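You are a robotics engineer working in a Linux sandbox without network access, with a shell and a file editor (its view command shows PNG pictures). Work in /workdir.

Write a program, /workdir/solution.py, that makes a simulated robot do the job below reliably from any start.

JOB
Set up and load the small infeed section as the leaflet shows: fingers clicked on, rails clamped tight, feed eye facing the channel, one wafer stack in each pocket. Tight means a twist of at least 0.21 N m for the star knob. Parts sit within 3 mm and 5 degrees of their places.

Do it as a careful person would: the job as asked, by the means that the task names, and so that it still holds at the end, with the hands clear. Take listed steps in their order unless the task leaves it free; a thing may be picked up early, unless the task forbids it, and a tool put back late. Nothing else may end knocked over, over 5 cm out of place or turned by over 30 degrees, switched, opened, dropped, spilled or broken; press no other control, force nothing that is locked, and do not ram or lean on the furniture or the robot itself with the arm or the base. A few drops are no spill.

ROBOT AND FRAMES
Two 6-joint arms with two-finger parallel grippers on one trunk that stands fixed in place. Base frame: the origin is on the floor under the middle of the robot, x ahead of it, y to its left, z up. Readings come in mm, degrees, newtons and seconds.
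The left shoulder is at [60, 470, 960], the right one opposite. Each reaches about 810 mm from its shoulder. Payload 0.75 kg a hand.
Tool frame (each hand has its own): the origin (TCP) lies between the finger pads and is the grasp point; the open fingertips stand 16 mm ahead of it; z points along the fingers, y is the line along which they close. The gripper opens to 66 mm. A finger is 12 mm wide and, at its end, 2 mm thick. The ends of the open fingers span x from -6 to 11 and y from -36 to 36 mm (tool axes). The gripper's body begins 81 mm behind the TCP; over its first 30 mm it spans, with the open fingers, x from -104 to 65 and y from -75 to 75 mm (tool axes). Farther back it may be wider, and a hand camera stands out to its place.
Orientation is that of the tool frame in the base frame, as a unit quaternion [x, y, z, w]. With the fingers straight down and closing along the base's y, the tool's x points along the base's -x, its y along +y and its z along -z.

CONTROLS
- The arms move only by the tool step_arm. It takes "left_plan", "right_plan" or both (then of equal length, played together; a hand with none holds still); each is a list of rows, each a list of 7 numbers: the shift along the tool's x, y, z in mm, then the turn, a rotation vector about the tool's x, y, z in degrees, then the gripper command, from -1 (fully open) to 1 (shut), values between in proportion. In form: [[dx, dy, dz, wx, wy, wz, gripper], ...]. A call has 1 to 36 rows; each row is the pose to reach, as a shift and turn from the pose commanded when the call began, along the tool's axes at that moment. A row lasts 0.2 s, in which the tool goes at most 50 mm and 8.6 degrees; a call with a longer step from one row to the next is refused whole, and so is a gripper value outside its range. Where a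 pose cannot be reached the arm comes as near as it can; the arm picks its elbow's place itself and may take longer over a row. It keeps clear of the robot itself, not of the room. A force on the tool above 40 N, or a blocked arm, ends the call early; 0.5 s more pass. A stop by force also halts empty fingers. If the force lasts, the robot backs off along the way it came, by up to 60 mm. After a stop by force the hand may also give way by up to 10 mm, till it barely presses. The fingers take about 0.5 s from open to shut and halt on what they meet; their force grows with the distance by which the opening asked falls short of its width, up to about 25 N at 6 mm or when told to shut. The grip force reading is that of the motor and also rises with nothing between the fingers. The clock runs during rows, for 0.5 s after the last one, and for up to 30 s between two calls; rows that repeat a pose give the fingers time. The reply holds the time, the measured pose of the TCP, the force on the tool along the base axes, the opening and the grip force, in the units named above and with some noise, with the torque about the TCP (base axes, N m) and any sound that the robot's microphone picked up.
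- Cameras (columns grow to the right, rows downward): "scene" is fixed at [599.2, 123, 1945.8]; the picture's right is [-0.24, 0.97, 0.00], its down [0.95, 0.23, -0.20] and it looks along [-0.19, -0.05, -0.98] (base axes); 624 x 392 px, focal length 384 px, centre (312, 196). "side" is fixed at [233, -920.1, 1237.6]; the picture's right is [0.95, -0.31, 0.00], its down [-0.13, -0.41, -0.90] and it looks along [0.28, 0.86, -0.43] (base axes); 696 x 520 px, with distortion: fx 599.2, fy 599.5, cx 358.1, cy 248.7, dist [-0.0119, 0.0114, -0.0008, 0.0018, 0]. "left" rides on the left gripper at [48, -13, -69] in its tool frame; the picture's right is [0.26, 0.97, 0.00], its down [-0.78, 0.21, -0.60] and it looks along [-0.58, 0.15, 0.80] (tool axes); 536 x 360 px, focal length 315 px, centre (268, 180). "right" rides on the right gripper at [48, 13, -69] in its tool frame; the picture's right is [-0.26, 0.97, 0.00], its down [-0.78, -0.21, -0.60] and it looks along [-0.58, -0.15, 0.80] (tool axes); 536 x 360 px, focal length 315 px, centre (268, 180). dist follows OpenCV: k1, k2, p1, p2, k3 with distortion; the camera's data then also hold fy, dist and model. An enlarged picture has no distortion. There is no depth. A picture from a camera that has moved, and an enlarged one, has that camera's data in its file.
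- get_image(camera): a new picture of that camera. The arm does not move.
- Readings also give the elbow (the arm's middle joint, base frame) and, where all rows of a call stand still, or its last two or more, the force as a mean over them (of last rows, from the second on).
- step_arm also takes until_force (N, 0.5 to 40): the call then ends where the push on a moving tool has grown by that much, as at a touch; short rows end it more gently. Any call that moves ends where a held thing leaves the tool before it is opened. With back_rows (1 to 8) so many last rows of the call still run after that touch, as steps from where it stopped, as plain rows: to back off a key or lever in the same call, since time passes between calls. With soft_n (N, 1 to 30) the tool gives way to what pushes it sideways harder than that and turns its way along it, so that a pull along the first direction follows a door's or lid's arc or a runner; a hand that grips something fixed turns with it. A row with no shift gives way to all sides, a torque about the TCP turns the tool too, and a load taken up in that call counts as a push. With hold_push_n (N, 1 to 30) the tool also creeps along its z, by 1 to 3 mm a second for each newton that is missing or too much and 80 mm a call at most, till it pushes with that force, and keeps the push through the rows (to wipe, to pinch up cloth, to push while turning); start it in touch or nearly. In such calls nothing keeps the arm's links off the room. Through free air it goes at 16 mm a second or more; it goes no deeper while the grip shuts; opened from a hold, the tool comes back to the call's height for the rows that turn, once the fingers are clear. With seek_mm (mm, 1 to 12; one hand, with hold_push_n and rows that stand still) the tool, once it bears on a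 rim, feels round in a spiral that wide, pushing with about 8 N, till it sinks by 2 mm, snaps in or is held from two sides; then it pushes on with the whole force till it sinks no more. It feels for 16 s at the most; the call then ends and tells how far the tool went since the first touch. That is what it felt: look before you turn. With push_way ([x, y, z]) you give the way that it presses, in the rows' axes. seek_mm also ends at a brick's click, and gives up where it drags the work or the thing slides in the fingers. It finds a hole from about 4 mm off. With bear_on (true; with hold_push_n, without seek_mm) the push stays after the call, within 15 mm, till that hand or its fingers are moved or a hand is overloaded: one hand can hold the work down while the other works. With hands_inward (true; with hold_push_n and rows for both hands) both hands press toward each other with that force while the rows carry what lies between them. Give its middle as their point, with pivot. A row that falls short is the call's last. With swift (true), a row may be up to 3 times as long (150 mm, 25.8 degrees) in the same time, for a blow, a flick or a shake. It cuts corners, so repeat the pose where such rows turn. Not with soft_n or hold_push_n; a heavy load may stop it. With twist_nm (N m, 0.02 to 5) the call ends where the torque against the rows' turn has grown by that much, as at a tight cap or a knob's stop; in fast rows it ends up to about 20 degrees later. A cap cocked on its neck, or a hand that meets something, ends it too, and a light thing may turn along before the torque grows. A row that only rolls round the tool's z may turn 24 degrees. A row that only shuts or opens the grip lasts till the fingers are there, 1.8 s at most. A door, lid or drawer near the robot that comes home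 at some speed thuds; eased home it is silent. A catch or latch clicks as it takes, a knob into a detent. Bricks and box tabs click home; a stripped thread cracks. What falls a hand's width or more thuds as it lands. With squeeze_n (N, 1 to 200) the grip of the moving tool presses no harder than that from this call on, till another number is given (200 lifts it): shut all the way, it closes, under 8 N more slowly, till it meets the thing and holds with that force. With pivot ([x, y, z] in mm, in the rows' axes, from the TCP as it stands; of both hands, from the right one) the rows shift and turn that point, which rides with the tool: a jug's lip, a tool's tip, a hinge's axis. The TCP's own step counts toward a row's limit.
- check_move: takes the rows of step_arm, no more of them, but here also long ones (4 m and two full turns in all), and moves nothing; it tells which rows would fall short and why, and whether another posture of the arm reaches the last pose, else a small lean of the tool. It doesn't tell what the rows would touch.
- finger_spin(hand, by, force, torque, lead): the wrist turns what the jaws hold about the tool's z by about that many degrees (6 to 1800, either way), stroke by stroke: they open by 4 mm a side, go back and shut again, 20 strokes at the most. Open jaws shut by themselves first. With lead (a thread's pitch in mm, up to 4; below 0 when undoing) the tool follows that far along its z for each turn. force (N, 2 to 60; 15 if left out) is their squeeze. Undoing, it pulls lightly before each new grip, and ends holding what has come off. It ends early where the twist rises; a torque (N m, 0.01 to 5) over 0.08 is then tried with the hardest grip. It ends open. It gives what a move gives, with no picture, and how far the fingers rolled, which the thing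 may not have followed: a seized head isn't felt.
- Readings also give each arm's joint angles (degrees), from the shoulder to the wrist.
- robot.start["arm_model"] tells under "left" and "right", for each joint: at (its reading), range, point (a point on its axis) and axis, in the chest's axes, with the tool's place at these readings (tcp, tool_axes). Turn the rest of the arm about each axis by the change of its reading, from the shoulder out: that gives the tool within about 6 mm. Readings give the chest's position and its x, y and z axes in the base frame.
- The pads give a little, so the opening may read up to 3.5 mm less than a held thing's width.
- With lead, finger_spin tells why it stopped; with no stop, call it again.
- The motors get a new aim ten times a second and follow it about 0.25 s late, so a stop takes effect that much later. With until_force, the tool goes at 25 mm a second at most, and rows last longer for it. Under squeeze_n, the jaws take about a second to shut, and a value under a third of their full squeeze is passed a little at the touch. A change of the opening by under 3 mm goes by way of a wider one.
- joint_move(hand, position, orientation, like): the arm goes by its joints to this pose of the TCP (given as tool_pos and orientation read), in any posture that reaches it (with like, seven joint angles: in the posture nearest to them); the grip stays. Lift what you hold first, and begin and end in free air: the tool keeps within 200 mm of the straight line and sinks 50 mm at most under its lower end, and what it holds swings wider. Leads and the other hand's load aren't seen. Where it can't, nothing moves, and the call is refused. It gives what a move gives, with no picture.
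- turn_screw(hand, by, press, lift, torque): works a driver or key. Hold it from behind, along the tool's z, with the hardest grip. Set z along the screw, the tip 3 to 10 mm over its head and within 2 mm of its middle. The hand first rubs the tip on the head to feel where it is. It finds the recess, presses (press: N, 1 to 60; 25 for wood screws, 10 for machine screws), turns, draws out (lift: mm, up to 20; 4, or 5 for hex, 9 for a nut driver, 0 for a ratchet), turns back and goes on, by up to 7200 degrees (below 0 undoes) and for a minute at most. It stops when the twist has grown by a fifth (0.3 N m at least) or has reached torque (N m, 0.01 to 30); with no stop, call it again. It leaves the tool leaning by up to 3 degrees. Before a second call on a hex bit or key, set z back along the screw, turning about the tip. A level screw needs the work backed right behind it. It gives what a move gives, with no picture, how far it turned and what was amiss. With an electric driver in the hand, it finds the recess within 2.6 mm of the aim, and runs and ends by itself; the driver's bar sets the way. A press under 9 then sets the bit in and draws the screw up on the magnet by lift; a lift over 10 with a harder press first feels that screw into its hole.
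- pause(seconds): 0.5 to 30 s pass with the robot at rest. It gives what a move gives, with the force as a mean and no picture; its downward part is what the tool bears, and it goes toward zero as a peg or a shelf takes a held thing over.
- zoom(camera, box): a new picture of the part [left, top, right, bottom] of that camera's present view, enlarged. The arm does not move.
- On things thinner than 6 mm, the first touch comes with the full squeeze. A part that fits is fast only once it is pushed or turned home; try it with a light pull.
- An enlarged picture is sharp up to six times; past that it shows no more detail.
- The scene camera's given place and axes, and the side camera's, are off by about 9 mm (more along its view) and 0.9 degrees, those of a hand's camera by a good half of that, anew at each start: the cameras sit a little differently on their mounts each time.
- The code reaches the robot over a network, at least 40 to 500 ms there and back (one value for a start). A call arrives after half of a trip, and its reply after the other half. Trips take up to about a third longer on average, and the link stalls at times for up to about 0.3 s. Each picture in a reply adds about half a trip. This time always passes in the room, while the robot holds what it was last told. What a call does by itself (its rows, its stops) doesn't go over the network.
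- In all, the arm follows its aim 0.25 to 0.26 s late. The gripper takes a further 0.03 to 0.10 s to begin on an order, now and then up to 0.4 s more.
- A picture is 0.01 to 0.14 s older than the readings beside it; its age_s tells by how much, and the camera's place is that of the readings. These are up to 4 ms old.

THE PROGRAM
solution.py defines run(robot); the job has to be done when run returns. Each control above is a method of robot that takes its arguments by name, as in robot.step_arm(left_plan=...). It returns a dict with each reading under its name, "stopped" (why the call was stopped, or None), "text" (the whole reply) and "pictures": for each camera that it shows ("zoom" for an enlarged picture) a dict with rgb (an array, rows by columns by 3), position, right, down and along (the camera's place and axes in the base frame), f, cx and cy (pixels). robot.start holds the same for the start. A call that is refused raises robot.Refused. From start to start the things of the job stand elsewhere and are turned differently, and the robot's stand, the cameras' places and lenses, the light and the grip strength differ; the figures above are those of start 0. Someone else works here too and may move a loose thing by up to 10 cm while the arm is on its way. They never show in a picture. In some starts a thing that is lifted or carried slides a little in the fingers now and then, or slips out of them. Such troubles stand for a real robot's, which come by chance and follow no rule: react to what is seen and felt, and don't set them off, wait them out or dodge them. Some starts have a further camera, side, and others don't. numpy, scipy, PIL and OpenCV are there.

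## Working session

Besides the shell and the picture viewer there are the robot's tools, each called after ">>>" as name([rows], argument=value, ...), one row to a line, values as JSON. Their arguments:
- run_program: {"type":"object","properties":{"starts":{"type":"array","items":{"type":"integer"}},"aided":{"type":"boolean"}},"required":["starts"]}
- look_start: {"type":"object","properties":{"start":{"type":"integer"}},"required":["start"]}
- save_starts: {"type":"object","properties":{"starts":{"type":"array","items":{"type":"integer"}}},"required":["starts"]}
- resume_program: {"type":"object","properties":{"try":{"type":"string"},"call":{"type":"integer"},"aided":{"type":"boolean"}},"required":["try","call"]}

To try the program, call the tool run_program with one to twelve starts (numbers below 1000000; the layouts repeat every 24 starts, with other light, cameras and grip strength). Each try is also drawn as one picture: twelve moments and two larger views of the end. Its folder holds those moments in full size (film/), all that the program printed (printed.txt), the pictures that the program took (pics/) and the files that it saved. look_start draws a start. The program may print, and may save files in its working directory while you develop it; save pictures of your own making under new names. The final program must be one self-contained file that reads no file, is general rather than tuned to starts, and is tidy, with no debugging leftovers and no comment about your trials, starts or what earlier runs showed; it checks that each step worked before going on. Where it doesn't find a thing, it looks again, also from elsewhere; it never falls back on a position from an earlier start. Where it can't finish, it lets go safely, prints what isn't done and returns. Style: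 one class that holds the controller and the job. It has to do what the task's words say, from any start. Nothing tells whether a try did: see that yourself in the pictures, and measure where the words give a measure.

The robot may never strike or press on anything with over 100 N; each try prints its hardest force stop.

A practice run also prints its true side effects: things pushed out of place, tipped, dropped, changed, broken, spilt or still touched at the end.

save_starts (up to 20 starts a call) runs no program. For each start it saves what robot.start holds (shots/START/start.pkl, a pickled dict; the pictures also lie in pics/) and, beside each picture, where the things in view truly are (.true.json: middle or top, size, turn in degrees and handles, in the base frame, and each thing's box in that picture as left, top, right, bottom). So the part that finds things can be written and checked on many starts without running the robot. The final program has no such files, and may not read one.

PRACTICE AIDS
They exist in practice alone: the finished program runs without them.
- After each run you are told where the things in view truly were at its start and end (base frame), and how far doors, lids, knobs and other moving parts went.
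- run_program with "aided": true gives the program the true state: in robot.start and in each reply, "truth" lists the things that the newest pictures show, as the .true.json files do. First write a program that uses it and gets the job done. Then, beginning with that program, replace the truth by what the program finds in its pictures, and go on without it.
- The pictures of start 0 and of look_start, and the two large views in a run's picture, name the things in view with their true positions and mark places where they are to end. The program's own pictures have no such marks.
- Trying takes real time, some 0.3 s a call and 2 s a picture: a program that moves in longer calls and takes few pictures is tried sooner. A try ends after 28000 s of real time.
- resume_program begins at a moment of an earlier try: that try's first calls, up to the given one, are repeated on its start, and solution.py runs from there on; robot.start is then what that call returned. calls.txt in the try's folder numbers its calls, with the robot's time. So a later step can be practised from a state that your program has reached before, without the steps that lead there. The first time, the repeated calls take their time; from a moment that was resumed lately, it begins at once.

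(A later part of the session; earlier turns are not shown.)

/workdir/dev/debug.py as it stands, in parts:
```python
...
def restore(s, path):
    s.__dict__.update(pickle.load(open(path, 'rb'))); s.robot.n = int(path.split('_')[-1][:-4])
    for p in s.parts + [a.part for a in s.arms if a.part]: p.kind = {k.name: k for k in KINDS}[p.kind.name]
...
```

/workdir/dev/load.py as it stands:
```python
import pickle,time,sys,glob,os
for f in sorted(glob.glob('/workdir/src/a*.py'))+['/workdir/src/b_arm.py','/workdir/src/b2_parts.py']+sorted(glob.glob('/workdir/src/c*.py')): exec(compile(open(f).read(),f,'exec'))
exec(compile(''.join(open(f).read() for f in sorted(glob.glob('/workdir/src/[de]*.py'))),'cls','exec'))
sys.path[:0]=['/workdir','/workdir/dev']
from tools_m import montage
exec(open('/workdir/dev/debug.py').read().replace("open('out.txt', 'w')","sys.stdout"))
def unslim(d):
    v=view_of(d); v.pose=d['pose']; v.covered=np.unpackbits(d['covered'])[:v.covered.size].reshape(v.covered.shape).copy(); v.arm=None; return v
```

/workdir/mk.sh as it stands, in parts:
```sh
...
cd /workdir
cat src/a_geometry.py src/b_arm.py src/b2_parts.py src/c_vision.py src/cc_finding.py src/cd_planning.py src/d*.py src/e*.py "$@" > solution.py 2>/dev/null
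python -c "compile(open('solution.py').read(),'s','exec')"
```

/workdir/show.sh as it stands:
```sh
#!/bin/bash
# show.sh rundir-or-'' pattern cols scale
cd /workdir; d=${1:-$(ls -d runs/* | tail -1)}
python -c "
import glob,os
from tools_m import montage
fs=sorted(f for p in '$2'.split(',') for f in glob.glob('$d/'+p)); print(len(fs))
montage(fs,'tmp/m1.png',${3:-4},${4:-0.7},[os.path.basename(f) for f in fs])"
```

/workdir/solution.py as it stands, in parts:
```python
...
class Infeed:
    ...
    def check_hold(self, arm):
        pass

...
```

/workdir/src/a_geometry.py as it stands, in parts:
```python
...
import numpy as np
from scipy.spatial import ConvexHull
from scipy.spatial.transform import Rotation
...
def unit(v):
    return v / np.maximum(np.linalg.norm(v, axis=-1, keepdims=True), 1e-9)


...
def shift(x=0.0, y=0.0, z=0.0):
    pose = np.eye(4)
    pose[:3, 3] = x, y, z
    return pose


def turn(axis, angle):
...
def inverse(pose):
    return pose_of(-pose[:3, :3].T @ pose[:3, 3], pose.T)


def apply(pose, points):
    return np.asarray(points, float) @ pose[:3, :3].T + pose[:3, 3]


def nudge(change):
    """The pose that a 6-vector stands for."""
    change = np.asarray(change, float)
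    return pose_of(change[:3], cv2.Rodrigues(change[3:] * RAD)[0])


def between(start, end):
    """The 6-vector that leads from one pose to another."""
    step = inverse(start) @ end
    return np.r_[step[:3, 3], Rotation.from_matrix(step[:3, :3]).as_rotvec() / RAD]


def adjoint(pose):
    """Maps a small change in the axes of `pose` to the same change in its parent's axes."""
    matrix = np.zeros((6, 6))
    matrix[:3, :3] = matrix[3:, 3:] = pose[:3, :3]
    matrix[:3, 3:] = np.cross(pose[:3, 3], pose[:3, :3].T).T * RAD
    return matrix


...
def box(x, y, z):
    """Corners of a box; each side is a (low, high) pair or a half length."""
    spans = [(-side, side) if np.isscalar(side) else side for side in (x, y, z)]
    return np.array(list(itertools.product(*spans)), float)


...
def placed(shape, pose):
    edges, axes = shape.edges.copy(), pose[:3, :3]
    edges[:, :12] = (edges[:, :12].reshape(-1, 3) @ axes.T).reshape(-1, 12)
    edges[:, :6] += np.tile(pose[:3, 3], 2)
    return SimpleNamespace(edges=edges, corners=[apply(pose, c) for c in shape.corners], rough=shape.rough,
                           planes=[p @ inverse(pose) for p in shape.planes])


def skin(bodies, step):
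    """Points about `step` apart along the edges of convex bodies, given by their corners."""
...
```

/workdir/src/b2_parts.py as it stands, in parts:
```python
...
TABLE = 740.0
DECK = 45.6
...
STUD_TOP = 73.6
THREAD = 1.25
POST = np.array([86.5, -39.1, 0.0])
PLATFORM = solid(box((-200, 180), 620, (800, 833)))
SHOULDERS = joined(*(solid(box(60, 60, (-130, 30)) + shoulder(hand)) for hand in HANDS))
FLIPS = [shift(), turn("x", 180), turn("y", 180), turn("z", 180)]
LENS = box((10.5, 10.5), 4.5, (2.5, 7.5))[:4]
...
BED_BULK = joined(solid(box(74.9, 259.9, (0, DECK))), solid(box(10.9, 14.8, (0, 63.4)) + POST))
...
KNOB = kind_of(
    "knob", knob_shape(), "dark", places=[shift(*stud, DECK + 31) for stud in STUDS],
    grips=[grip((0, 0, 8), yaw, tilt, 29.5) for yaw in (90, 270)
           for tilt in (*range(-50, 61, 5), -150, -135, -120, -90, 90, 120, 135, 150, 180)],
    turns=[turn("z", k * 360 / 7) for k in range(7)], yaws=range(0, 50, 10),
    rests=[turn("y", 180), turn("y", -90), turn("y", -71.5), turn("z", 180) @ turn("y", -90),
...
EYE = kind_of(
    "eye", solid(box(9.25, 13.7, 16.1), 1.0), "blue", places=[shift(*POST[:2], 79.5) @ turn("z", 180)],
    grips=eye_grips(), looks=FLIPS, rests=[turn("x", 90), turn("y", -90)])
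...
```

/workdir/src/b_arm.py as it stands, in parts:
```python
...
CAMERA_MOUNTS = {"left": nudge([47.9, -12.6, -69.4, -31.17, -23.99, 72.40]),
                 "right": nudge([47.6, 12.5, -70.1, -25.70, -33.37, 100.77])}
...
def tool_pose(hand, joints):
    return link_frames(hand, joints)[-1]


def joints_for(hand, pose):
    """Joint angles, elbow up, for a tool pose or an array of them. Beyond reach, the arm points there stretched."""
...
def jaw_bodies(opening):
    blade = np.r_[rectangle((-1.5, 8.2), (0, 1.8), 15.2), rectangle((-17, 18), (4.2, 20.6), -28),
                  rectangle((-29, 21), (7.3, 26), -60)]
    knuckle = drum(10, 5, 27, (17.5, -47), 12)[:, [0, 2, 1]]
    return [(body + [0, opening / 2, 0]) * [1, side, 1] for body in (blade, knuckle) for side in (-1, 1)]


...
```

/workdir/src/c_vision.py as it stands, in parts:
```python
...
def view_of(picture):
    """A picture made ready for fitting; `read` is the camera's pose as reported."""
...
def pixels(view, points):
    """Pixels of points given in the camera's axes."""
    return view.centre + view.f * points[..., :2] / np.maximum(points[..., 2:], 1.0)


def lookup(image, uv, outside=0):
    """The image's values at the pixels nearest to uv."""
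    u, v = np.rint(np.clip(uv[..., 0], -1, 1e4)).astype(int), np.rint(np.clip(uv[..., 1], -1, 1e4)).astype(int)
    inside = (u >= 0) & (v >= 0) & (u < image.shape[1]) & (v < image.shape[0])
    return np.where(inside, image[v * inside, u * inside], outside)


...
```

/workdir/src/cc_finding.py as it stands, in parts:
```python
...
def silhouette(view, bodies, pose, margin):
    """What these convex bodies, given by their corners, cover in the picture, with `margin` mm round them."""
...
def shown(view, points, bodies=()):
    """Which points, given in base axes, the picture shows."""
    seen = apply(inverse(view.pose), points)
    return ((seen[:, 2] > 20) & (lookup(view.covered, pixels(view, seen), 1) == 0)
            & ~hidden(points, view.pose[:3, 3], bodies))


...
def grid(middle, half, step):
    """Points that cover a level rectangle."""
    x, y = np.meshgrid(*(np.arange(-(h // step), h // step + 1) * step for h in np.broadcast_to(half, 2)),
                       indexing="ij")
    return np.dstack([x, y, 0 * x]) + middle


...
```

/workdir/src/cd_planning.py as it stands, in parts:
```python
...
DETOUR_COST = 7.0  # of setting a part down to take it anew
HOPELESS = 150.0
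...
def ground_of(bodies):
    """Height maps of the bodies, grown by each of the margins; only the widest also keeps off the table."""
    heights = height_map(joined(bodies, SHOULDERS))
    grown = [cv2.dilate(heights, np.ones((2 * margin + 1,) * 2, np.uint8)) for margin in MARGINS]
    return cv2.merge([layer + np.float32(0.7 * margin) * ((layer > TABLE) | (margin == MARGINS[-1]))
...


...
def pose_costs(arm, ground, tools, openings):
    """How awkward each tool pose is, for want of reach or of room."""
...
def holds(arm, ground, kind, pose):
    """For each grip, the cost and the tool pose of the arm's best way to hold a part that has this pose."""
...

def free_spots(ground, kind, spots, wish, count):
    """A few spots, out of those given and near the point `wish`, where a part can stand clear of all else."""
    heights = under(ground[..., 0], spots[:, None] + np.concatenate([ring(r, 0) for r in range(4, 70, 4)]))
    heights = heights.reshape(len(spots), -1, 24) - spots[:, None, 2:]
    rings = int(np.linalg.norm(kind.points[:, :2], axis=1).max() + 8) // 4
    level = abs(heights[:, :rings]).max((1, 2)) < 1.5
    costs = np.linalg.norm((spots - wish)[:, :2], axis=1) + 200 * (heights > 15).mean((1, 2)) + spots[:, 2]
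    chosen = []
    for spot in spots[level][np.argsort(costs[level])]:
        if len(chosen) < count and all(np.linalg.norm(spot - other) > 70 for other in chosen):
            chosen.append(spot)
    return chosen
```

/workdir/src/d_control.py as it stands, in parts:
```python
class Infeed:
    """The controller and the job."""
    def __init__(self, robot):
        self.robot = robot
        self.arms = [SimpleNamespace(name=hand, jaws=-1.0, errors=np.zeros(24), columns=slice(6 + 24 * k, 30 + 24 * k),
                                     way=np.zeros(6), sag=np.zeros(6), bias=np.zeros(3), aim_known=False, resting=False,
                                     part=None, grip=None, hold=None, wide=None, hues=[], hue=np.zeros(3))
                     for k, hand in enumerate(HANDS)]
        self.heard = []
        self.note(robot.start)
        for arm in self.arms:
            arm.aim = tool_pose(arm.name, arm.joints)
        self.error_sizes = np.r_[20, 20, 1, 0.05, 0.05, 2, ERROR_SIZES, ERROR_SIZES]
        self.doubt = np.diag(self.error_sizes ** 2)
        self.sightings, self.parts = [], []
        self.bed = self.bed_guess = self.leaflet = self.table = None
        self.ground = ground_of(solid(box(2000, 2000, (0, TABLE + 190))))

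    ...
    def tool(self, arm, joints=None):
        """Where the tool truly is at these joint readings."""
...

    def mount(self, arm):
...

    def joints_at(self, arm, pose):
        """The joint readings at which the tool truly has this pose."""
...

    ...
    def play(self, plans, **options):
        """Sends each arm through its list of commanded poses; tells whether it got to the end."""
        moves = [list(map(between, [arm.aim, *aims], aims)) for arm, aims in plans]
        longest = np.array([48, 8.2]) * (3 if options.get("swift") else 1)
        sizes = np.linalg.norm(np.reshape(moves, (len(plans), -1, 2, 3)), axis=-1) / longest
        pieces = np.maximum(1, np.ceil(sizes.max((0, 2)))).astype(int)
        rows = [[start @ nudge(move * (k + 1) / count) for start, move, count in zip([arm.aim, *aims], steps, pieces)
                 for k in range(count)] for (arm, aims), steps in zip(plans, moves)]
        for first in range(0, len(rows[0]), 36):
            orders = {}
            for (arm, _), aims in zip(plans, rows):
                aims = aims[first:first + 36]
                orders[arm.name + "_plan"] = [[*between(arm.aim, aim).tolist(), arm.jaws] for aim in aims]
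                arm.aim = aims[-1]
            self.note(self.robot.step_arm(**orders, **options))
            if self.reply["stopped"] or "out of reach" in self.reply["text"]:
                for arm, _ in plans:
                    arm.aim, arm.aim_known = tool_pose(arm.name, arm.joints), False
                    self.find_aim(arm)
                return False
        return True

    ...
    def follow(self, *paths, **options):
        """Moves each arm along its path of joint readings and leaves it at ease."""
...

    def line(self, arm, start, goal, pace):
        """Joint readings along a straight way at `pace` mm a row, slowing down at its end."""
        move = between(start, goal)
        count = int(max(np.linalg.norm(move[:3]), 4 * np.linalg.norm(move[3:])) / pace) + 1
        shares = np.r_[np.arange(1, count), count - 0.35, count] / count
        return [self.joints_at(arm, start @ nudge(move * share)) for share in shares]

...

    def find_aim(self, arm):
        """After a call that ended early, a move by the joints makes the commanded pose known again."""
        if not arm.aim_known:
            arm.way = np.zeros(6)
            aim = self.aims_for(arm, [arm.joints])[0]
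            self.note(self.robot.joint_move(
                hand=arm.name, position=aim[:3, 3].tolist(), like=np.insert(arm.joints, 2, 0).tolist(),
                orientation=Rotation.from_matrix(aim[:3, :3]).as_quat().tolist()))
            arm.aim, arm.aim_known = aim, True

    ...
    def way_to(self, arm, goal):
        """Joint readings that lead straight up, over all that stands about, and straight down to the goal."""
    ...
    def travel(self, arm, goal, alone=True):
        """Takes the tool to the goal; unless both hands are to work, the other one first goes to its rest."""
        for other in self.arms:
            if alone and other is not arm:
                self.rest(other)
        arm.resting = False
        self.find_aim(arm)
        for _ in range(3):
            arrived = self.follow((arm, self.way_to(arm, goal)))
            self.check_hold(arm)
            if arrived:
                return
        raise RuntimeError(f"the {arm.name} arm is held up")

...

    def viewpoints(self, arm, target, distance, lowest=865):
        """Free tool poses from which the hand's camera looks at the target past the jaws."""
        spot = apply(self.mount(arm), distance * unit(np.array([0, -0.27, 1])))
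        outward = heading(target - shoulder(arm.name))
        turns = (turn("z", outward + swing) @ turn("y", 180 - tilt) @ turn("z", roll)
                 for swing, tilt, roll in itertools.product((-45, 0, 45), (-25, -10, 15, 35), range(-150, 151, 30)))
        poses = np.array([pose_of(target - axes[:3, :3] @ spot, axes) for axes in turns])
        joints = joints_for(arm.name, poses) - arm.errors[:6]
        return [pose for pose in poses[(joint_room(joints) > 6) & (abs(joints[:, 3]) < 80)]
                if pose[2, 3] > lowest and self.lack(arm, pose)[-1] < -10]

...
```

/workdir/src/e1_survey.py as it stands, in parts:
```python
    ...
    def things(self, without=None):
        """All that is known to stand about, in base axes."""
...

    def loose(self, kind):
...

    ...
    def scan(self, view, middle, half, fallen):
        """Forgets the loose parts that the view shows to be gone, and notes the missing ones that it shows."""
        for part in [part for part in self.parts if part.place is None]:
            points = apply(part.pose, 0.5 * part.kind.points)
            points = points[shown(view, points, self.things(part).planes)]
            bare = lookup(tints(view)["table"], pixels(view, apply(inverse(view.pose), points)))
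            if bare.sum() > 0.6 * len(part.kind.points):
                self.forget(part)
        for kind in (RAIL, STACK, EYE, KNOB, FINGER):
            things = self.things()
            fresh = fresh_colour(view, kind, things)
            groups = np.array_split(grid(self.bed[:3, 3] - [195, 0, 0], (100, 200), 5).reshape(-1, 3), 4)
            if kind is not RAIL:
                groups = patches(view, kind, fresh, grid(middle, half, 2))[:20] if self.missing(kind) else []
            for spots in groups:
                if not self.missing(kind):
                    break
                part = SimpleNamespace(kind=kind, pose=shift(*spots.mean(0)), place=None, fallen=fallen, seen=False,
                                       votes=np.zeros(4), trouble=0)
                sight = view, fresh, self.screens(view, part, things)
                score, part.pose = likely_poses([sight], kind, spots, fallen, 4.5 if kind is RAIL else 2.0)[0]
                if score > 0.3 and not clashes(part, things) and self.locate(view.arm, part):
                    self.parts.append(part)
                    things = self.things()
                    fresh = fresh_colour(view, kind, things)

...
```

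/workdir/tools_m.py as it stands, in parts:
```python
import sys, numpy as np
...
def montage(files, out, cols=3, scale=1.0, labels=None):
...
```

```bash
cd /workdir && cp -r src old/src_v2 && python - <<'EOF'
import re
def sub(path, old, new):
    s = open(path).read(); assert s.count(old) == 1, (path, old, s.count(old)); open(path, 'w').write(s.replace(old, new))
sub('src/a_geometry.py', '''def adjoint(pose):''', '''def distance(start, end):
    """How far apart two poses are, with a degree counted as 4 mm."""
    move = between(start, end)
    return max(np.linalg.norm(move[:3]), 4 * np.linalg.norm(move[3:]))


def adjoint(pose):''')
s = open('src/d_control.py').read()
a, b = s.index('    def line(self'), s.index('    def find_aim')
s = s[:a] + '''    def line(self, arm, start, goal, pace, length=None):
        """Joint readings along a straight way at `pace` mm a row, slowing down at its end."""
        move, count = between(start, goal), int((length or distance(start, goal)) / pace) + 1
        shares = np.r_[np.arange(1, count), count - 0.35, count] / count
        return [self.joints_at(arm, start @ nudge(move * share)) for share in shares]

    def glide(self, goals, pace):
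        """Moves each arm straight to its goal, all in step."""
        length = max(distance(self.tool(arm), goal) for arm, goal in goals)
        return self.follow(*((arm, self.line(arm, self.tool(arm), goal, pace, length)) for arm, goal in goals))

    def settle(self, goals, within=(0.6, 0.6, 1.5)):
        """Corrects each tool's place until it is within so many mm of its goal along each base axis."""
        for attempt in range(4):
            if all(np.linalg.norm((goal - self.tool(arm))[:3, 3] / within) < 1 for arm, goal in goals):
                break
            paths = [(arm, [self.joints_at(arm, goal)]) for arm, goal in goals]
            for arm, path in paths if attempt else ():
                arm.sag = arm.sag + 0.6 * np.clip(arm.joints - path[0], -0.3, 0.3)
            self.follow(*paths)

''' + s[b:]
s = s.replace('''            if self.reply["stopped"] or "out of reach" in self.reply["text"]:
                for arm, _ in plans:
                    arm.aim, arm.aim_known = tool_pose(arm.name, arm.joints), False
                    self.find_aim(arm)
                return False
''', '''            stopped = self.reply["stopped"] or "out of reach" in self.reply["text"]
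            for arm, _ in plans if stopped else ():
                arm.aim_known = False
                self.find_aim(arm)
            self.check_holds()
            if stopped:
                return False
''').replace('''            arrived = self.follow((arm, self.way_to(arm, goal)))
            self.check_hold(arm)
            if arrived:
                return
''', '''            if self.follow((arm, self.way_to(arm, goal))):
                return
''').replace('''        arm.resting = False
        self.find_aim(arm)''', '''        arm.resting, arm.sag = False, np.zeros(6)
        self.find_aim(arm)''').replace("self.sightings, self.parts = [], []", "self.sightings, self.parts, self.lost = [], [], []").replace(" = self.table = None", " = None")
s = s.replace('''    def viewpoints(self, arm, target, distance, lowest=865):''', '''    def viewpoints(self, arm, target, away, lowest=865):''').replace("distance * unit(np.array([0, -0.27, 1]))", "away * unit(np.array([0, -0.27, 1]))")
open('src/d_control.py', 'w').write(s)
s = open('src/e1_survey.py').read()
s = re.sub(r'\bdistance\b', 'away', s)
s = s.replace("votes=np.zeros(4), trouble=0)", "votes=np.zeros(4), trouble=0, tight=False)")
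open('src/e1_survey.py', 'w').write(s)
sub('src/cd_planning.py', '''def free_spots(''', '''def strokes(arm, ground, pose):
    """For each grip, the angle and the first tool pose of the arm's widest clockwise stroke on a knob with this pose."""
    notches = np.array([turn("z", -k * NOTCH / 2) for k in range(28)])
    tools = (pose @ notches)[:, None] @ np.array([g.pose for g in KNOB.grips])
    costs = [pose_costs(arm, ground, shift(z=z) @ tools.reshape(-1, 4, 4), KNOB_OPENING) for z in (0, KNOB_RISE + 8)]
    free = (np.max(costs, 0) < 8).reshape(len(notches), -1)
    runs = np.cumprod([np.roll(free, -k, 0) for k in range(len(notches))], 0).sum(0)[::2]
    return np.maximum(runs.max(0) - 1, 0) // 2 * NOTCH, tools[2 * runs.argmax(0), np.arange(len(KNOB.grips))]


def free_spots(''')
sub('src/b2_parts.py', '''THREAD = 1.25
''', '''THREAD = 1.25
KNOB_RISE = 7.9  # a knob that rests on its stud stands so much higher than a tight one
KNOB_OPENING = 42.0
NOTCH = 360 / 14  # the jaws fit a knob again after this angle
''')
EOF
cat > src/e2_handling.py <<'EOF'
    # ------------------------------------------------------------------------ choosing what to do

    def open_places(self, kind):
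        taken = [part.place for part in self.parts if part.kind is kind]
        return [place for place in range(len(kind.places)) if place not in taken]

    def ways(self, kind, pose):
        """The costs and tool poses, by arm and grip, of holding a part that has this pose."""
        costs, tools = zip(*(holds(arm, self.ground, kind, pose) for arm in self.arms))
        return SimpleNamespace(costs=np.array(costs), tools=np.array(tools), place=None)

    def ways_at(self, kind, place):
        """Likewise for a part in its place, where a knob is also to be turned."""
        pose = self.bed @ kind.places[place]
        ways = self.ways(kind, pose)
        if kind is KNOB:
            angles, ways.tools = map(np.array, zip(*(strokes(arm, self.ground, pose) for arm in self.arms)))
            ways.costs = 300 / (angles + 1)
        ways.place = place
        return ways

    def stops(self, kind, near, count, rests=1):
        """Ways to set a part down in the open, on the table or on the bare deck."""
        spots = grid(self.bed[:3, 3] - [100, 0, 0], (150, 480), 10).reshape(-1, 3)
        spots = np.r_[spots[spots[:, 0] > 280], apply(self.bed, grid([-42, 0, DECK], (0, 240), 10)[0])]
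        return [self.ways(kind, shift(*spot) @ turn("z", yaw) @ rest) for rest in kind.rests[:rests]
                for spot in free_spots(self.ground, kind, spots, near, count)
                for yaw in range(0, 360 // len(kind.looks if kind is not EYE else "e"), 15)]

    def choose(self, kind):
        """The next place to fill, and the loose part that suits it best with the other places in mind."""
        parts, places = self.loose(kind), self.open_places(kind)
        self.ground = ground_of(self.things())
        ends = [self.ways_at(kind, place).costs for place in places]
        table = np.zeros((len(places), len(parts)))
        for k, part in enumerate(parts):
            self.ground = ground_of(self.things(part))
            start = self.ways(kind, part.pose).costs
            table[:, k] = [min((start + end).min(), start.min() + end.min() + DETOUR_COST, HOPELESS) for end in ends]
            table[0, k] += min(start.min(), HOPELESS) + 5 * part.trouble
        return parts[linear_sum_assignment(table)[1][0]], places[0]

    def route(self, part, place):
        """The first leg of the best way for the part to its place: the arm, the grip, and the ways at both ends."""
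        self.ground = ground_of(self.things(part))
        start, end = self.ways(part.kind, part.pose), self.ways_at(part.kind, place)
        ends = [end]
        if (start.costs + end.costs).min() > start.costs.min() + end.costs.min() + DETOUR_COST:
            middle = [380, (self.bed @ part.kind.places[place])[1, 3] / 3, TABLE]
            ends += self.stops(part.kind, middle, 4)
            ends += self.stops(part.kind, part.pose[:3, 3], 1, len(part.kind.rests) if part.fallen else 1)
        costs = np.array([ways.costs for ways in ends])
        further = np.r_[0, np.full(len(ends) - 1, np.inf)][:, None, None]
        for _ in range(3):
            further[1:] = DETOUR_COST + (costs[1:] + (costs + further).min(0)).min((1, 2), keepdims=True)
        totals = start.costs + costs + further
        if totals.min() > HOPELESS:
            raise RuntimeError(f"there is no way to bring a {part.kind.name} to its place")
        stop, hand, number = np.unravel_index(totals.argmin(), totals.shape)
        grip = part.kind.grips[number]
        part.pose, goal = (ways.tools[hand, number] @ inverse(grip.pose) for ways in (start, ends[stop]))
        self.dbg = totals.min(), start.costs[hand, number], costs[stop, hand, number], further[stop, 0, 0]
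        return self.arms[hand], grip, goal, ends[stop].place

EOF
sed -i 's/^from scipy.spatial import ConvexHull/from scipy.optimize import linear_sum_assignment\nfrom scipy.spatial import ConvexHull/' src/a_geometry.py
python - <<'EOF'
import pickle
L=pickle.load(open('/workdir/tmp/layouts.pkl','rb'))
print(L[0][0]); print(L[0][1][:2]); print({k:len(v[1]) for k,v in L.items()})
D=pickle.load(open('/workdir/runs/018_start0/data.pkl','rb')); print([(k,p[:3,3].round()) for k,p in D['parts']]); print(D['leaflet'].corners)
EOF
```

```text
[[ 9.99999840e-01  5.65838972e-04 -7.75019182e-07  6.05188267e+02]
 [-5.65838973e-04  9.99999840e-01 -1.32345634e-06  3.02523937e+01]
 [ 7.74270194e-07  1.32389466e-06  1.00000000e+00  7.40001372e+02]
 [ 0.00000000e+00  0.00000000e+00  0.00000000e+00  1.00000000e+00]]
[{'name': 'short guide rail', 'centre': [377.0, -34.0, 749.0], 'size': [500.0, 40.0, 18.0], 'yaw': -94.0, 'tilt': 0, 'foot_top_z': [740.0, 758.0], 'box': [102, 30, 533, 122]}, {'name': 'short guide rail', 'centre': [459.0, 10.0, 749.0], 'size': [500.0, 40.0, 18.0], 'yaw': -90.0, 'tilt': 0, 'foot_top_z': [740.0, 758.0], 'box': [165, 82, 536, 174]}]
{0: 16, 1: 16, 2: 16, 3: 16, 4: 16, 5: 16, 6: 16, 7: 16, 8: 16, 9: 16, 10: 16, 11: 16, 12: 16, 13: 16, 14: 16, 15: 16, 16: 16, 17: 16, 18: 16, 19: 16}
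[('rail', array([460.,  13., 749.])), ('stack', array([ 409., -345.,  764.])), ('stack', array([ 481., -367.,  764.])), ('stack', array([ 580., -311.,  764.])), ('stack', array([ 674., -369.,  764.])), ('stack', array([ 750., -190.,  764.])), ('stack', array([ 803., -191.,  764.])), ('eye', array([425., 408., 756.])), ('knob', array([372., 392., 753.])), ('knob', array([451., 303., 753.])), ('knob', array([480., 364., 753.])), ('finger', array([376., 477., 764.])), ('finger', array([386., 339., 764.])), ('finger', array([654., 358., 764.])), ('finger', array([694., 300., 764.])), ('finger', array([745., 419., 764.])), ('rail', array([379., -31., 749.])), ('finger', array([521.,  20., 764.])), ('knob', array([620., 553., 753.])), ('finger', array([516., 498., 764.]))]
[array([[ 724.17391571, -182.60564761,  755.35641225],
       [ 861.01321134, -189.77709122,  999.53580853],
       [ 744.27092291,  200.86809373,  755.35641225],
       [ 881.11021854,  193.69665013,  999.53580853],
       [ 726.78653811, -182.74256935,  753.8882649 ],
       [ 863.62583374, -189.91401295,  998.06766118],
       [ 746.8835453 ,  200.73117199,  753.8882649 ],
       [ 883.72284093,  193.55972839,  998.06766118]])]
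```

```bash
cd /workdir && grep -h "stack" runs/018_start0/out.txt | cut -c1-170; python - <<'EOF'
import pickle, numpy as np
L=pickle.load(open('/workdir/tmp/layouts.pkl','rb'))
for st in (0,1,12,15):
    D=pickle.load(open(f'/workdir/runs/018_start{st}/data.pkl','rb'))
    for t in L[st][1]:
        d=min(np.linalg.norm(p[:3,3]-t['centre']) for k,p in D['parts'] if k in t['name'])
        if d>12: print(st,'MISSED',t['name'],t['centre'],round(d))
    print(st,[(k,p[:2,3].round().tolist()) for k,p in D['parts'] if k in('knob','eye')])
EOF
./show.sh runs/018_start0 'v*stack*,v*leaflet*' 4 0.7
```

```text
   locate v005 r stack True merit 0.84 sup 0.87 n 159 [ 409.4 -344.8  763.9] yaw 88.8 tilt 0.0 moved [-0.4 -0.5  0. ] TRUE d [ 4.4  2.2 -0.1] -2.2 t0 
   locate v006 r stack True merit 0.84 sup 0.85 n 178 [ 481.2 -366.9  763.9] yaw 110.0 tilt 0.0 moved [-6.6  9.3  0. ] TRUE d [ 3.2  2.1 -0.1] -1.0 t0 
   locate v007 r stack True merit 0.87 sup 0.89 n 174 [ 580.2 -311.1  763.9] yaw 139.4 tilt 0.0 moved [-1.6 -0.8  0.1] TRUE d [ 2.2  3.9 -0.1] 2.4 t0 
   locate v008 r stack True merit 0.89 sup 0.90 n 177 [ 674.  -368.8  763.8] yaw 167.8 tilt 0.0 moved [ 0.1 -0.5 -0.1] TRUE d [ 1.   4.2 -0.2] 1.8 t0 
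   locate v009 r stack True merit 0.61 sup 0.74 n 107 [ 750.4 -189.9  763.9] yaw 88.4 tilt 0.0 moved [0.6 0.3 0. ]  
   locate v010 r stack True merit 0.62 sup 0.82 n 80 [ 802.9 -191.   763.8] yaw 88.5 tilt 0.0 moved [ 1.1  1.3 -0. ]  
0 MISSED small wafer stack [448.0, -478.0, 764.0] 116
0 MISSED small wafer stack [774.0, -312.0, 764.0] 115
0 [('eye', [425.0, 408.0]), ('knob', [372.0, 392.0]), ('knob', [451.0, 303.0]), ('knob', [480.0, 364.0]), ('knob', [620.0, 553.0])]
1 MISSED small wafer stack [633.0, -135.0, 764.0] 244
1 MISSED small wafer stack [411.0, -540.0, 764.0] 107
1 MISSED pusher finger [672.0, 379.0, 764.0] 77
1 MISSED pusher finger [579.0, 380.0, 764.0] 55
1 [('eye', [409.0, 315.0]), ('knob', [272.0, 299.0]), ('knob', [492.0, 332.0]), ('knob', [635.0, 134.0]), ('knob', [485.0, 455.0])]
12 [('eye', [575.0, 293.0]), ('knob', [420.0, 205.0]), ('knob', [582.0, 209.0]), ('knob', [684.0, 132.0]), ('knob', [347.0, 409.0])]
15 MISSED small wafer stack [626.0, -391.0, 764.0] 13
15 MISSED pusher finger [714.0, 490.0, 764.0] 15
15 MISSED star knob [572.0, 445.0, 753.0] 14
15 [('eye', [618.0, 324.0]), ('knob', [638.0, 275.0]), ('knob', [421.0, 488.0]), ('knob', [582.0, 436.0]), ('knob', [621.0, 142.0])]
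8
```

View /workdir/tmp/m1.png

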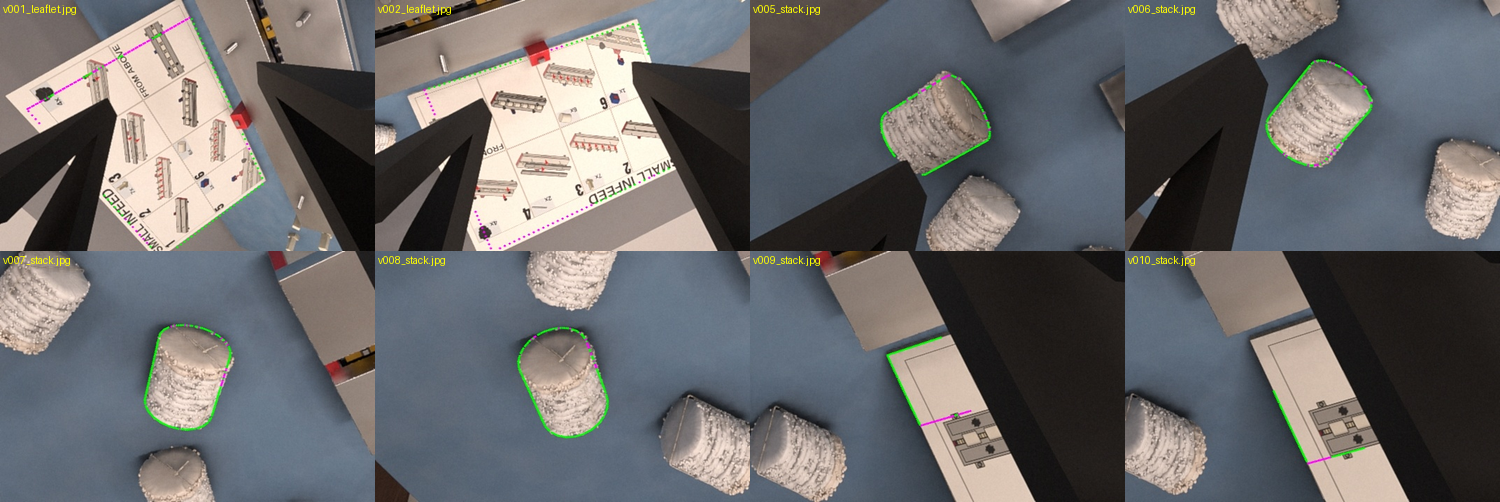

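```bash
cd /workdir; grep -h "locate\|scan\|leaflet" runs/018_start1/out.txt | cut -c1-150; ./show.sh runs/018_start1 'v*stack*,v*leaflet*,v*finger*,v*wide*' 5 0.56
```

```text
leaflet [45 146] 14 [ 681.91 -247.08  756.04  681.91  136.92  756.04]
   locate v004 r stack True merit 0.87 sup 0.87 n 105 [ 304.7 -524.4  764.5] yaw 64.6 tilt 0.0 moved [ 1.   0.4 -0.1] TRUE d [-1.3 -0.4  0.5] -1.4 t0 
   locate v005 r stack False merit 0.30 sup 0.62 n 140 [ 371.7 -238.9  764.5] yaw 90.0 tilt 0.0 moved [0. 0. 0.]  
   locate v006 r stack True merit 0.92 sup 0.92 n 173 [ 390.4 -394.5  764.5] yaw 169.5 tilt 0.0 moved [0.6 0.4 0. ] TRUE d [0.4 1.5 0.5] -1.5 t0 
   locate v007 r stack True merit 0.81 sup 0.83 n 174 [ 496.3 -341.5  764.6] yaw 101.2 tilt 0.0 moved [-1.5  1.4  0. ] TRUE d [0.3 0.5 0.6] -2.8 t0 
   locate v008 r stack True merit 0.84 sup 0.85 n 178 [ 636.3 -379.2  764.5] yaw 160.2 tilt 0.0 moved [-1.4  1.7 -0. ] TRUE d [3.3 0.8 0.5] 2.2 t0 
   locate v009 r finger False merit 0.13 sup 0.41 n 223 [ 363.7 -256.9  764.9] yaw 0.0 tilt 0.0 moved [0. 0. 0.]  
   locate v010 r finger True merit 0.76 sup 0.80 n 242 [ 716.6 -247.4  765. ] yaw 1.0 tilt 0.3 moved [0.8 1.4 0. ]  
   locate v011 r finger True merit 0.90 sup 0.90 n 183 [ 758.5 -247.2  765. ] yaw 1.6 tilt 0.4 moved [0.8 1.7 0. ]  
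  scan v003 [55 155] right [ 290. -260. 1063.] missing [5, 2, 4, 1, 2] cpu 5.5
   locate v013 r rail True merit 0.86 sup 0.87 n 162 [301.7 -13.4 749.3] yaw 89.3 tilt 0.1 moved [ 0.9  0.5 -0.2] TRUE d [0.7 0.6 0.3] 0.3 t0 
   locate v014 r rail True merit 0.99 sup 0.99 n 163 [370.1 -16.1 749.4] yaw 89.6 tilt 0.0 moved [-0.7 -2.3 -0.1] TRUE d [ 0.1 -0.1  0.4] -0.4 t0 
   locate v015 r eye True merit 0.86 sup 0.86 n 332 [408.7 315.  756.8] yaw 91.0 tilt 0.1 moved [-1.1 -0.2  0.1]  [ 0.   0.  -0.6 -0.6]
   locate v016 r knob True merit 0.90 sup 0.94 n 117 [271.5 298.9 753.2] yaw 41.3 tilt 0.1 moved [-0.2 -2.3 -0.3]  
   locate v017 r knob True merit 0.87 sup 0.91 n 247 [492.  332.2 753.5] yaw 19.7 tilt 0.1 moved [ 0.3  1.1 -0. ] TRUE d [0.  1.2 0.5] -0.1 t0 
   locate v018 r knob True merit 0.88 sup 0.89 n 224 [634.7 133.7 753.7] yaw 17.5 tilt 0.1 moved [1.  0.5 0.2]  
   locate v019 r finger True merit 0.91 sup 0.91 n 380 [317.2 398.8 764.9] yaw 6.8 tilt 0.1 moved [-0.5 -0.4 -0.1] TRUE d [ 0.2 -0.2  0.9] -1.2 t0 
   locate v020 r finger True merit 0.82 sup 0.82 n 338 [370.  391.7 764.9] yaw 107.4 tilt 0.0 moved [ 0.2  0.6 -0. ] TRUE d [ 1.  -0.3  0.9] -0.6 t0 
   locate v021 r finger True merit 0.91 sup 0.91 n 236 [448.5 393.2 764.8] yaw 74.8 tilt 0.1 moved [-1.3 -2.  -0.2] TRUE d [0.5 0.2 0.8] -0.2 t0 
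   locate v022 r finger True merit 0.80 sup 0.80 n 280 [508.4 286.2 764.9] yaw 21.4 tilt 0.0 moved [0.7 1.1 0. ] TRUE d [0.4 0.2 0.9] -0.6 t0 
   locate v023 r finger True merit 0.92 sup 0.92 n 241 [609.4 334.5 764.8] yaw 101.1 tilt 0.1 moved [ 1.7  1.4 -0.1] TRUE d [0.4 0.5 0.8] 0.1 t0 
  scan v012 [68 171] right [ 265.  -69. 1060.] missing [0, 0, 1, 0, 2] cpu 5.2
   locate v025 l knob True merit 0.88 sup 0.89 n 229 [485.1 454.8 753.6] yaw 4.7 tilt 0.0 moved [ 1.3 -0.3  0. ]  
  scan v024 [72 193] left [ 276.  398. 1062.] missing [0, 0, 0, 0, 2] cpu 0.6
   locate v027 l stack True merit 0.61 sup 0.81 n 108 [714.4 138.7 764.4] yaw 87.8 tilt 0.0 moved [-3.3 -2.4 -0.1]  
   locate v028 l stack True merit 0.60 sup 0.91 n 46 [775.7 142.  764.5] yaw -0.8 tilt 0.0 moved [-0.  -1.1  0. ]  
  scan v026 [76 202] left [ 425.  193. 1056.] missing [0, 0, 0, 0, 0] cpu 1.1
21
```

View /workdir/tmp/m1.png

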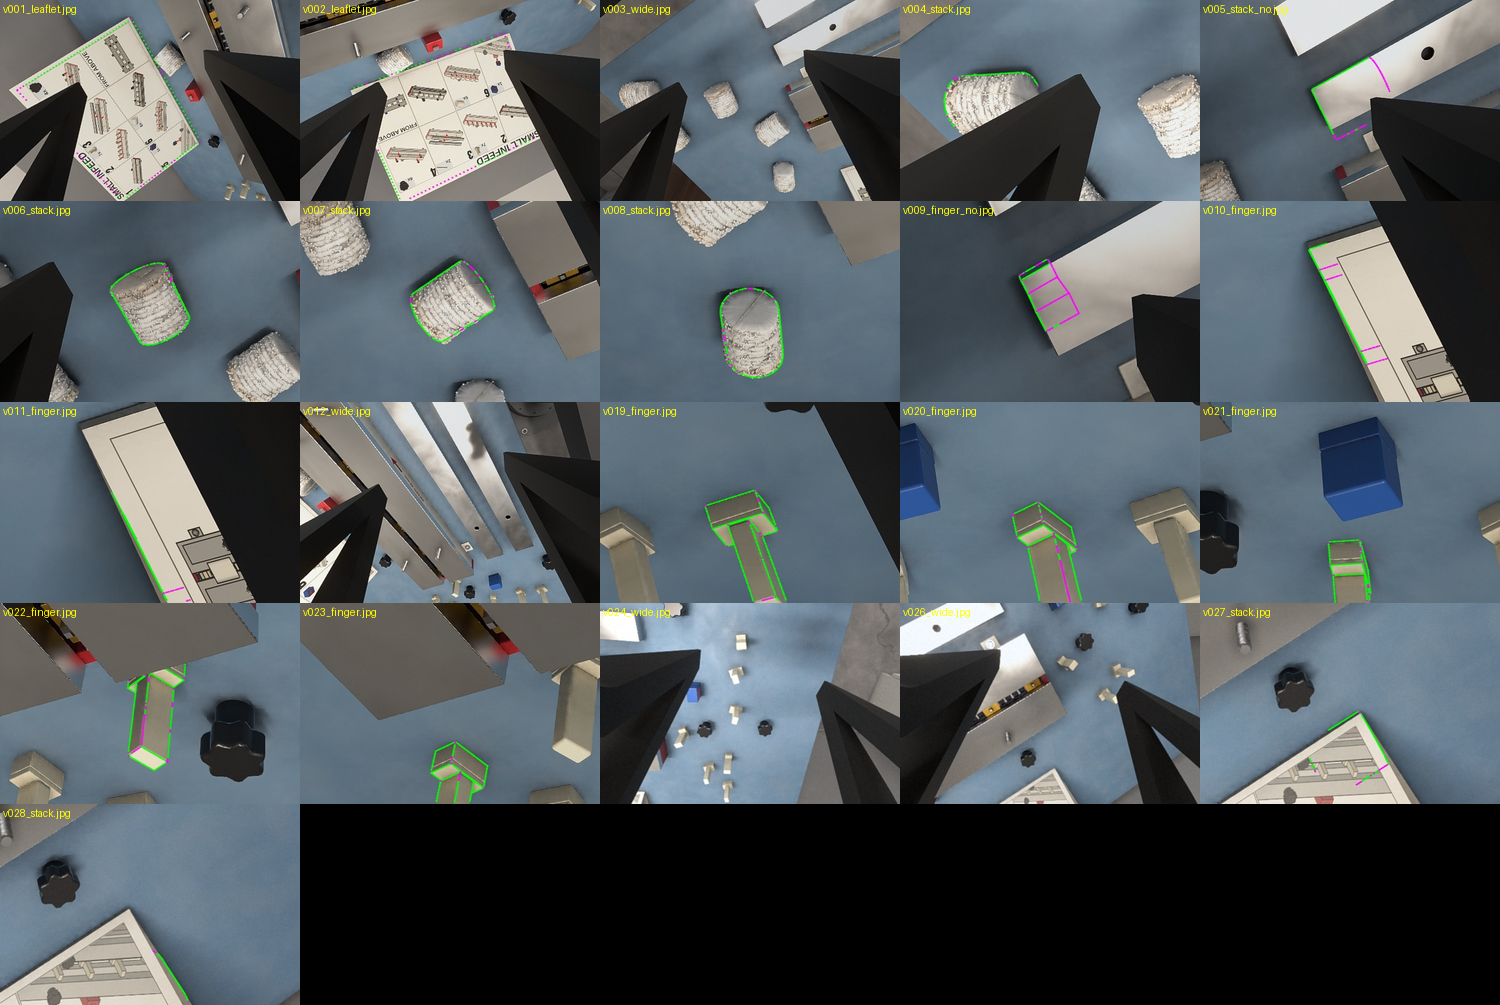

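```bash
cd /workdir && ls runs/018_start0/pics | tr '\n' ' ' | cut -c1-900; cat runs/018_start0/pics/$(ls runs/018_start0/pics | grep json | sed -n 5p) | head -c 600; cat > dev/t23.py <<'EOF'
exec(open('/workdir/dev/load.py').read())
import json
from scipy.optimize import minimize
def load_run(run, st):
    s=Infeed(SimpleNamespace(start=pickle.load(open(f'shots/{st%24}/start.pkl','rb')))); s.robot=SimpleNamespace(n=0)
    restore(s, sorted(glob.glob(run+'/cp_*.pkl'),key=os.path.getmtime)[0]); views=[]
    for f in sorted(glob.glob(run+'/pics/*_left.png')+glob.glob(run+'/pics/*_right.png')):
        if not os.path.exists(f[:-3]+'json'): continue
        d=json.load(open(f[:-3]+'json')); d['rgb']=cv2.imread(f)[...,::-1]; arm=s.arms['right' in f]; v=view_of(d); v.name=os.path.basename(f)
        v.joints=joints_for(arm.name, v.read@inverse(CAMERA_MOUNTS[arm.name])); v.arm,v.hue=arm,arm.hue; v.pose=s.tool(arm,v.joints)@s.mount(arm)
        v.covered=silhouette(v,jaw_bodies(66),inverse(s.mount(arm)),1.0); views.append(v)
    return s,views
EOF
cat > dev/t24.py <<'EOF'
exec(open('/workdir/dev/t23.py').read())
ims=[]
for st in (0,1,12,15):
    s,V=load_run(f'runs/018_start{st}',st); c=s.leaflet.corners[0]; mid=c.mean(0)
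    V=[v for v in V if shown(v,skin([c],40)).mean()>.25]
    print(st,len(V),mid-s.bed[:3,3])
    for v in V[-4:]:
        im=v.rgb.astype(np.uint8).copy(); uv=pixels(v,apply(inverse(v.pose),c[[0,1,3,2]])); cv2.polylines(im,[uv.astype(np.int32)],True,(255,0,255)); ims.append(im)
    while len(ims)%4: ims.append(ims[-1]*0)
cv2.imwrite('tmp/m1.png',cv2.resize(np.vstack([np.hstack(ims[i:i+4]) for i in range(0,len(ims),4)])[...,::-1],None,fx=.7,fy=.7,interpolation=cv2.INTER_AREA))
EOF
python dev/t24.py
```

```text
000_left.json 000_left.png 000_right.json 000_right.png 000_scene.json 000_scene.png 000_side.json 000_side.png 007_scene.json 007_scene.png 009_left.json 009_left.png 011_left.json 011_left.png 014_left.json 014_left.png 017_left.json 017_left.png 019_left.json 019_left.png 024_left.json 024_left.png 027_left.json 027_left.png 030_left.json 030_left.png 032_right.json 032_right.png 034_right.json 034_right.png 039_right.json 039_right.png 043_right.json 043_right.png 046_right.json 046_right.png 049_right.json 049_right.png 051_right.json 051_right.png 055_right.json 055_right.png 058_right.json 058_right.png 060_right.json 060_right.png 063_right.json 063_right.png 064_zoom.json 064_zoom.png 065_zoom.json 065_zoom.png 066_zoom.json 066_zoom.png 067_zoom.json 067_zoom.png 068_zoom.json 068_zoom.png 069_zoom.json 069_zoom.png 070_zoom.json 070_zoom.png 071_zoom.json 071_zoom.png 072_zoom
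{"position": [599.2, 123.0, 1945.8], "right": [-0.2383, 0.9712, 0.0], "down": [0.9517, 0.2335, -0.1995], "along": [-0.1937, -0.0475, -0.9799], "f": 384.3, "cx": 312.0, "cy": 196.0, "age_s": 0.032}0 9 [197.78 -28.34 136.93]
1 4 [246.01 -36.18 136.86]
12 9 [240.59 -10.81 137.07]
15 10 [240.09 103.71 136.88]
```

View /workdir/tmp/m1.png

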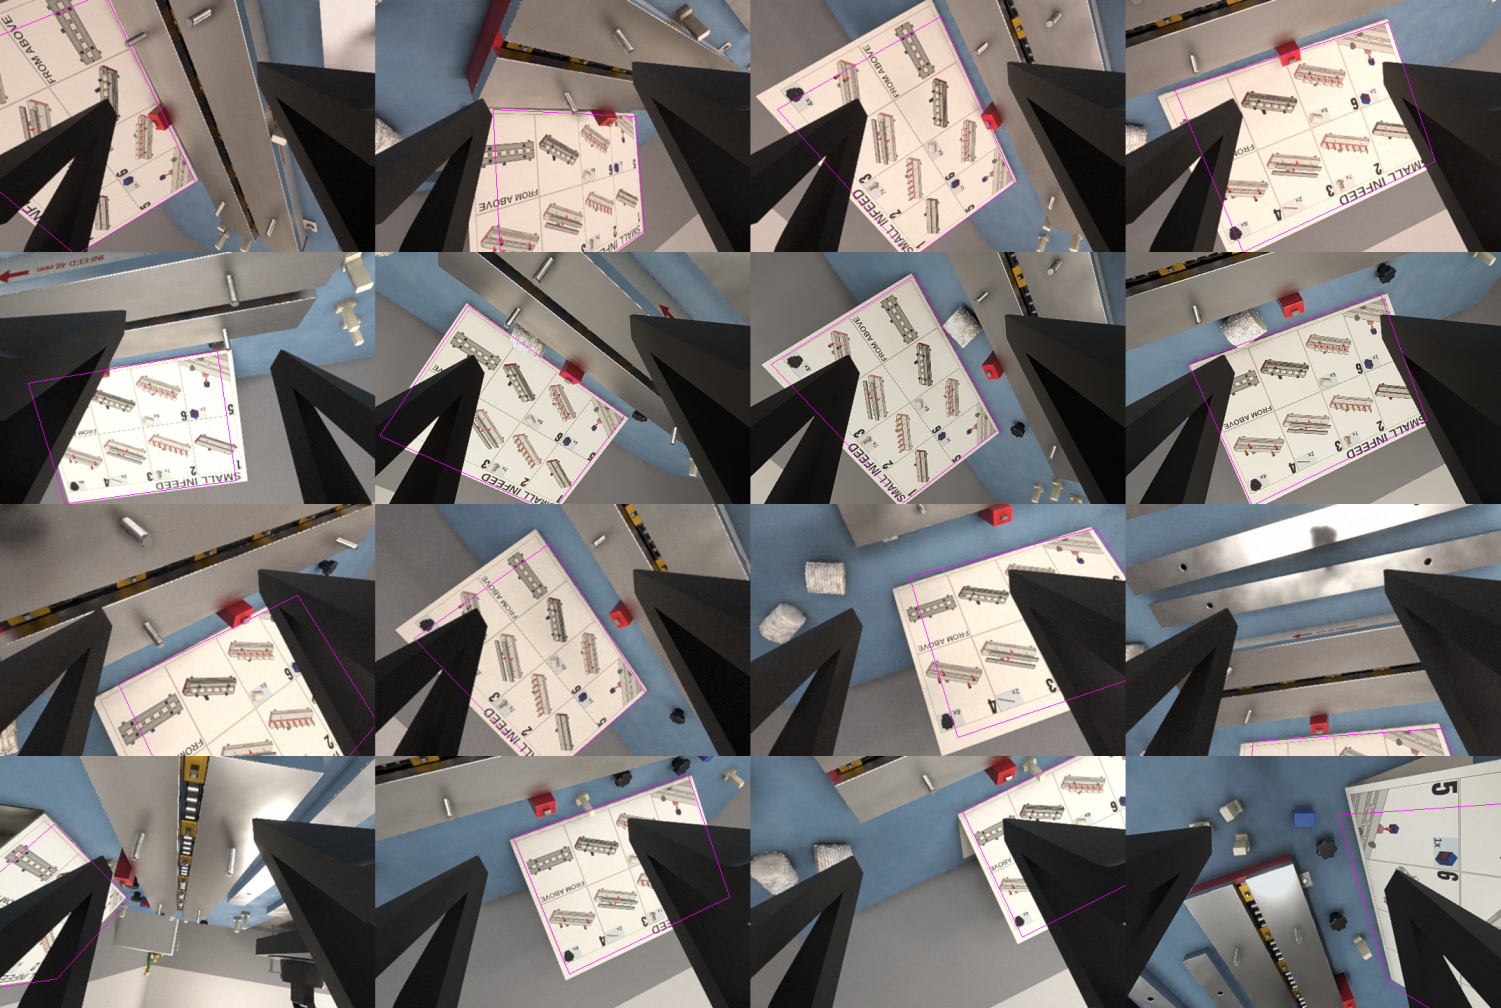

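```bash
cd /workdir && cat > dev/t25.py <<'EOF'
exec(open('/workdir/dev/t23.py').read())
ims=[]
def corners(p):
    x,y,yaw,w,h,lean,z=p
    return apply(shift(x,y,TABLE+z)@turn('z',yaw)@turn('y',lean),box((0,0),w/2,(0,h))[[0,1,3,2]])
def score(p,V,slack):
    c=corners(p); t=np.linspace(0.02,.98,25)[:,None,None]; pts=(c+(np.roll(c,-1,0)-c)*t).reshape(-1,3); inw=np.tile(unit(np.roll(c,1,0)-c),(25,1)); tot=0
    for v in V:
        f=lambda q: lookup(v.pale,pixels(v,apply(v.inv,q)),np.nan)
        tot+=sum(np.nansum(f(pts+k*slack*inw)-f(pts-k*slack*inw)) for k in (.33,.66,1))
    return tot
rng=np.random.default_rng(0)
for st in (0,1,12,15):
    s,V=load_run(f'runs/018_start{st}',st); c=s.leaflet.corners[0]; mid=c.mean(0)
    V=[v for v in V if shown(v,skin([c],40)).mean()>.15]; bed=placed(BED_BULK,s.bed)
    for v in V:
        v.inv=inverse(v.pose); v.pale=np.where(v.covered|silhouette(v,bed.corners,v.inv,3.),np.nan,np.log(v.rgb[...,0]+12))
    p=np.array([mid[0]-68,mid[1],0,400,290,29,15.])
    for slack in (30,15,8,4,2):
        b=score(p,V,slack)
        for i in range(500):
            q=p+rng.standard_normal(7)*[1,1,.2,1,1,.2,.5]*slack*.4*(rng.random(7)<.4); sc=score(q,V,slack)
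            if sc>b: b,p=sc,q
    print(st,p-[*s.bed[:2,3],0,0,0,0,0],b,p[3]/p[4]); c=corners(p)
    for v in V[-4:]:
        im=v.rgb.astype(np.uint8).copy(); uv=pixels(v,apply(inverse(v.pose),c)); cv2.polylines(im,[uv.astype(np.int32)],True,(255,0,255)); ims.append(im)
    while len(ims)%4: ims.append(ims[-1]*0)
cv2.imwrite('tmp/m1.png',cv2.resize(np.vstack([np.hstack(ims[i:i+4]) for i in range(0,len(ims),4)])[...,::-1],None,fx=.6,fy=.6,interpolation=cv2.INTER_AREA))
EOF
time python dev/t25.py; python -c "
from tools_m import montage
montage([f'shots/{k}/pics/000_scene.png' for k in range(20)],'tmp/m2.png',5,0.5,[str(k) for k in range(20)])"
```

```text
0 [133.11 -38.71  -1.75 421.59 243.81  30.43   5.98] 564.7891 1.7291733727608536
1 [193.91 -26.5   -0.59 419.56 275.44  29.76   5.93] 570.619 1.5232186224006277
12 [178.83 -27.79  -0.19 421.09 300.59  29.62   3.67] 674.22906 1.4008777590762278
15 [186.78 111.01   1.89 422.07 276.17  29.84   5.33] 675.0958 1.528286879557102
real	0m23.524s
user	0m20.350s
sys	0m0.452s
```

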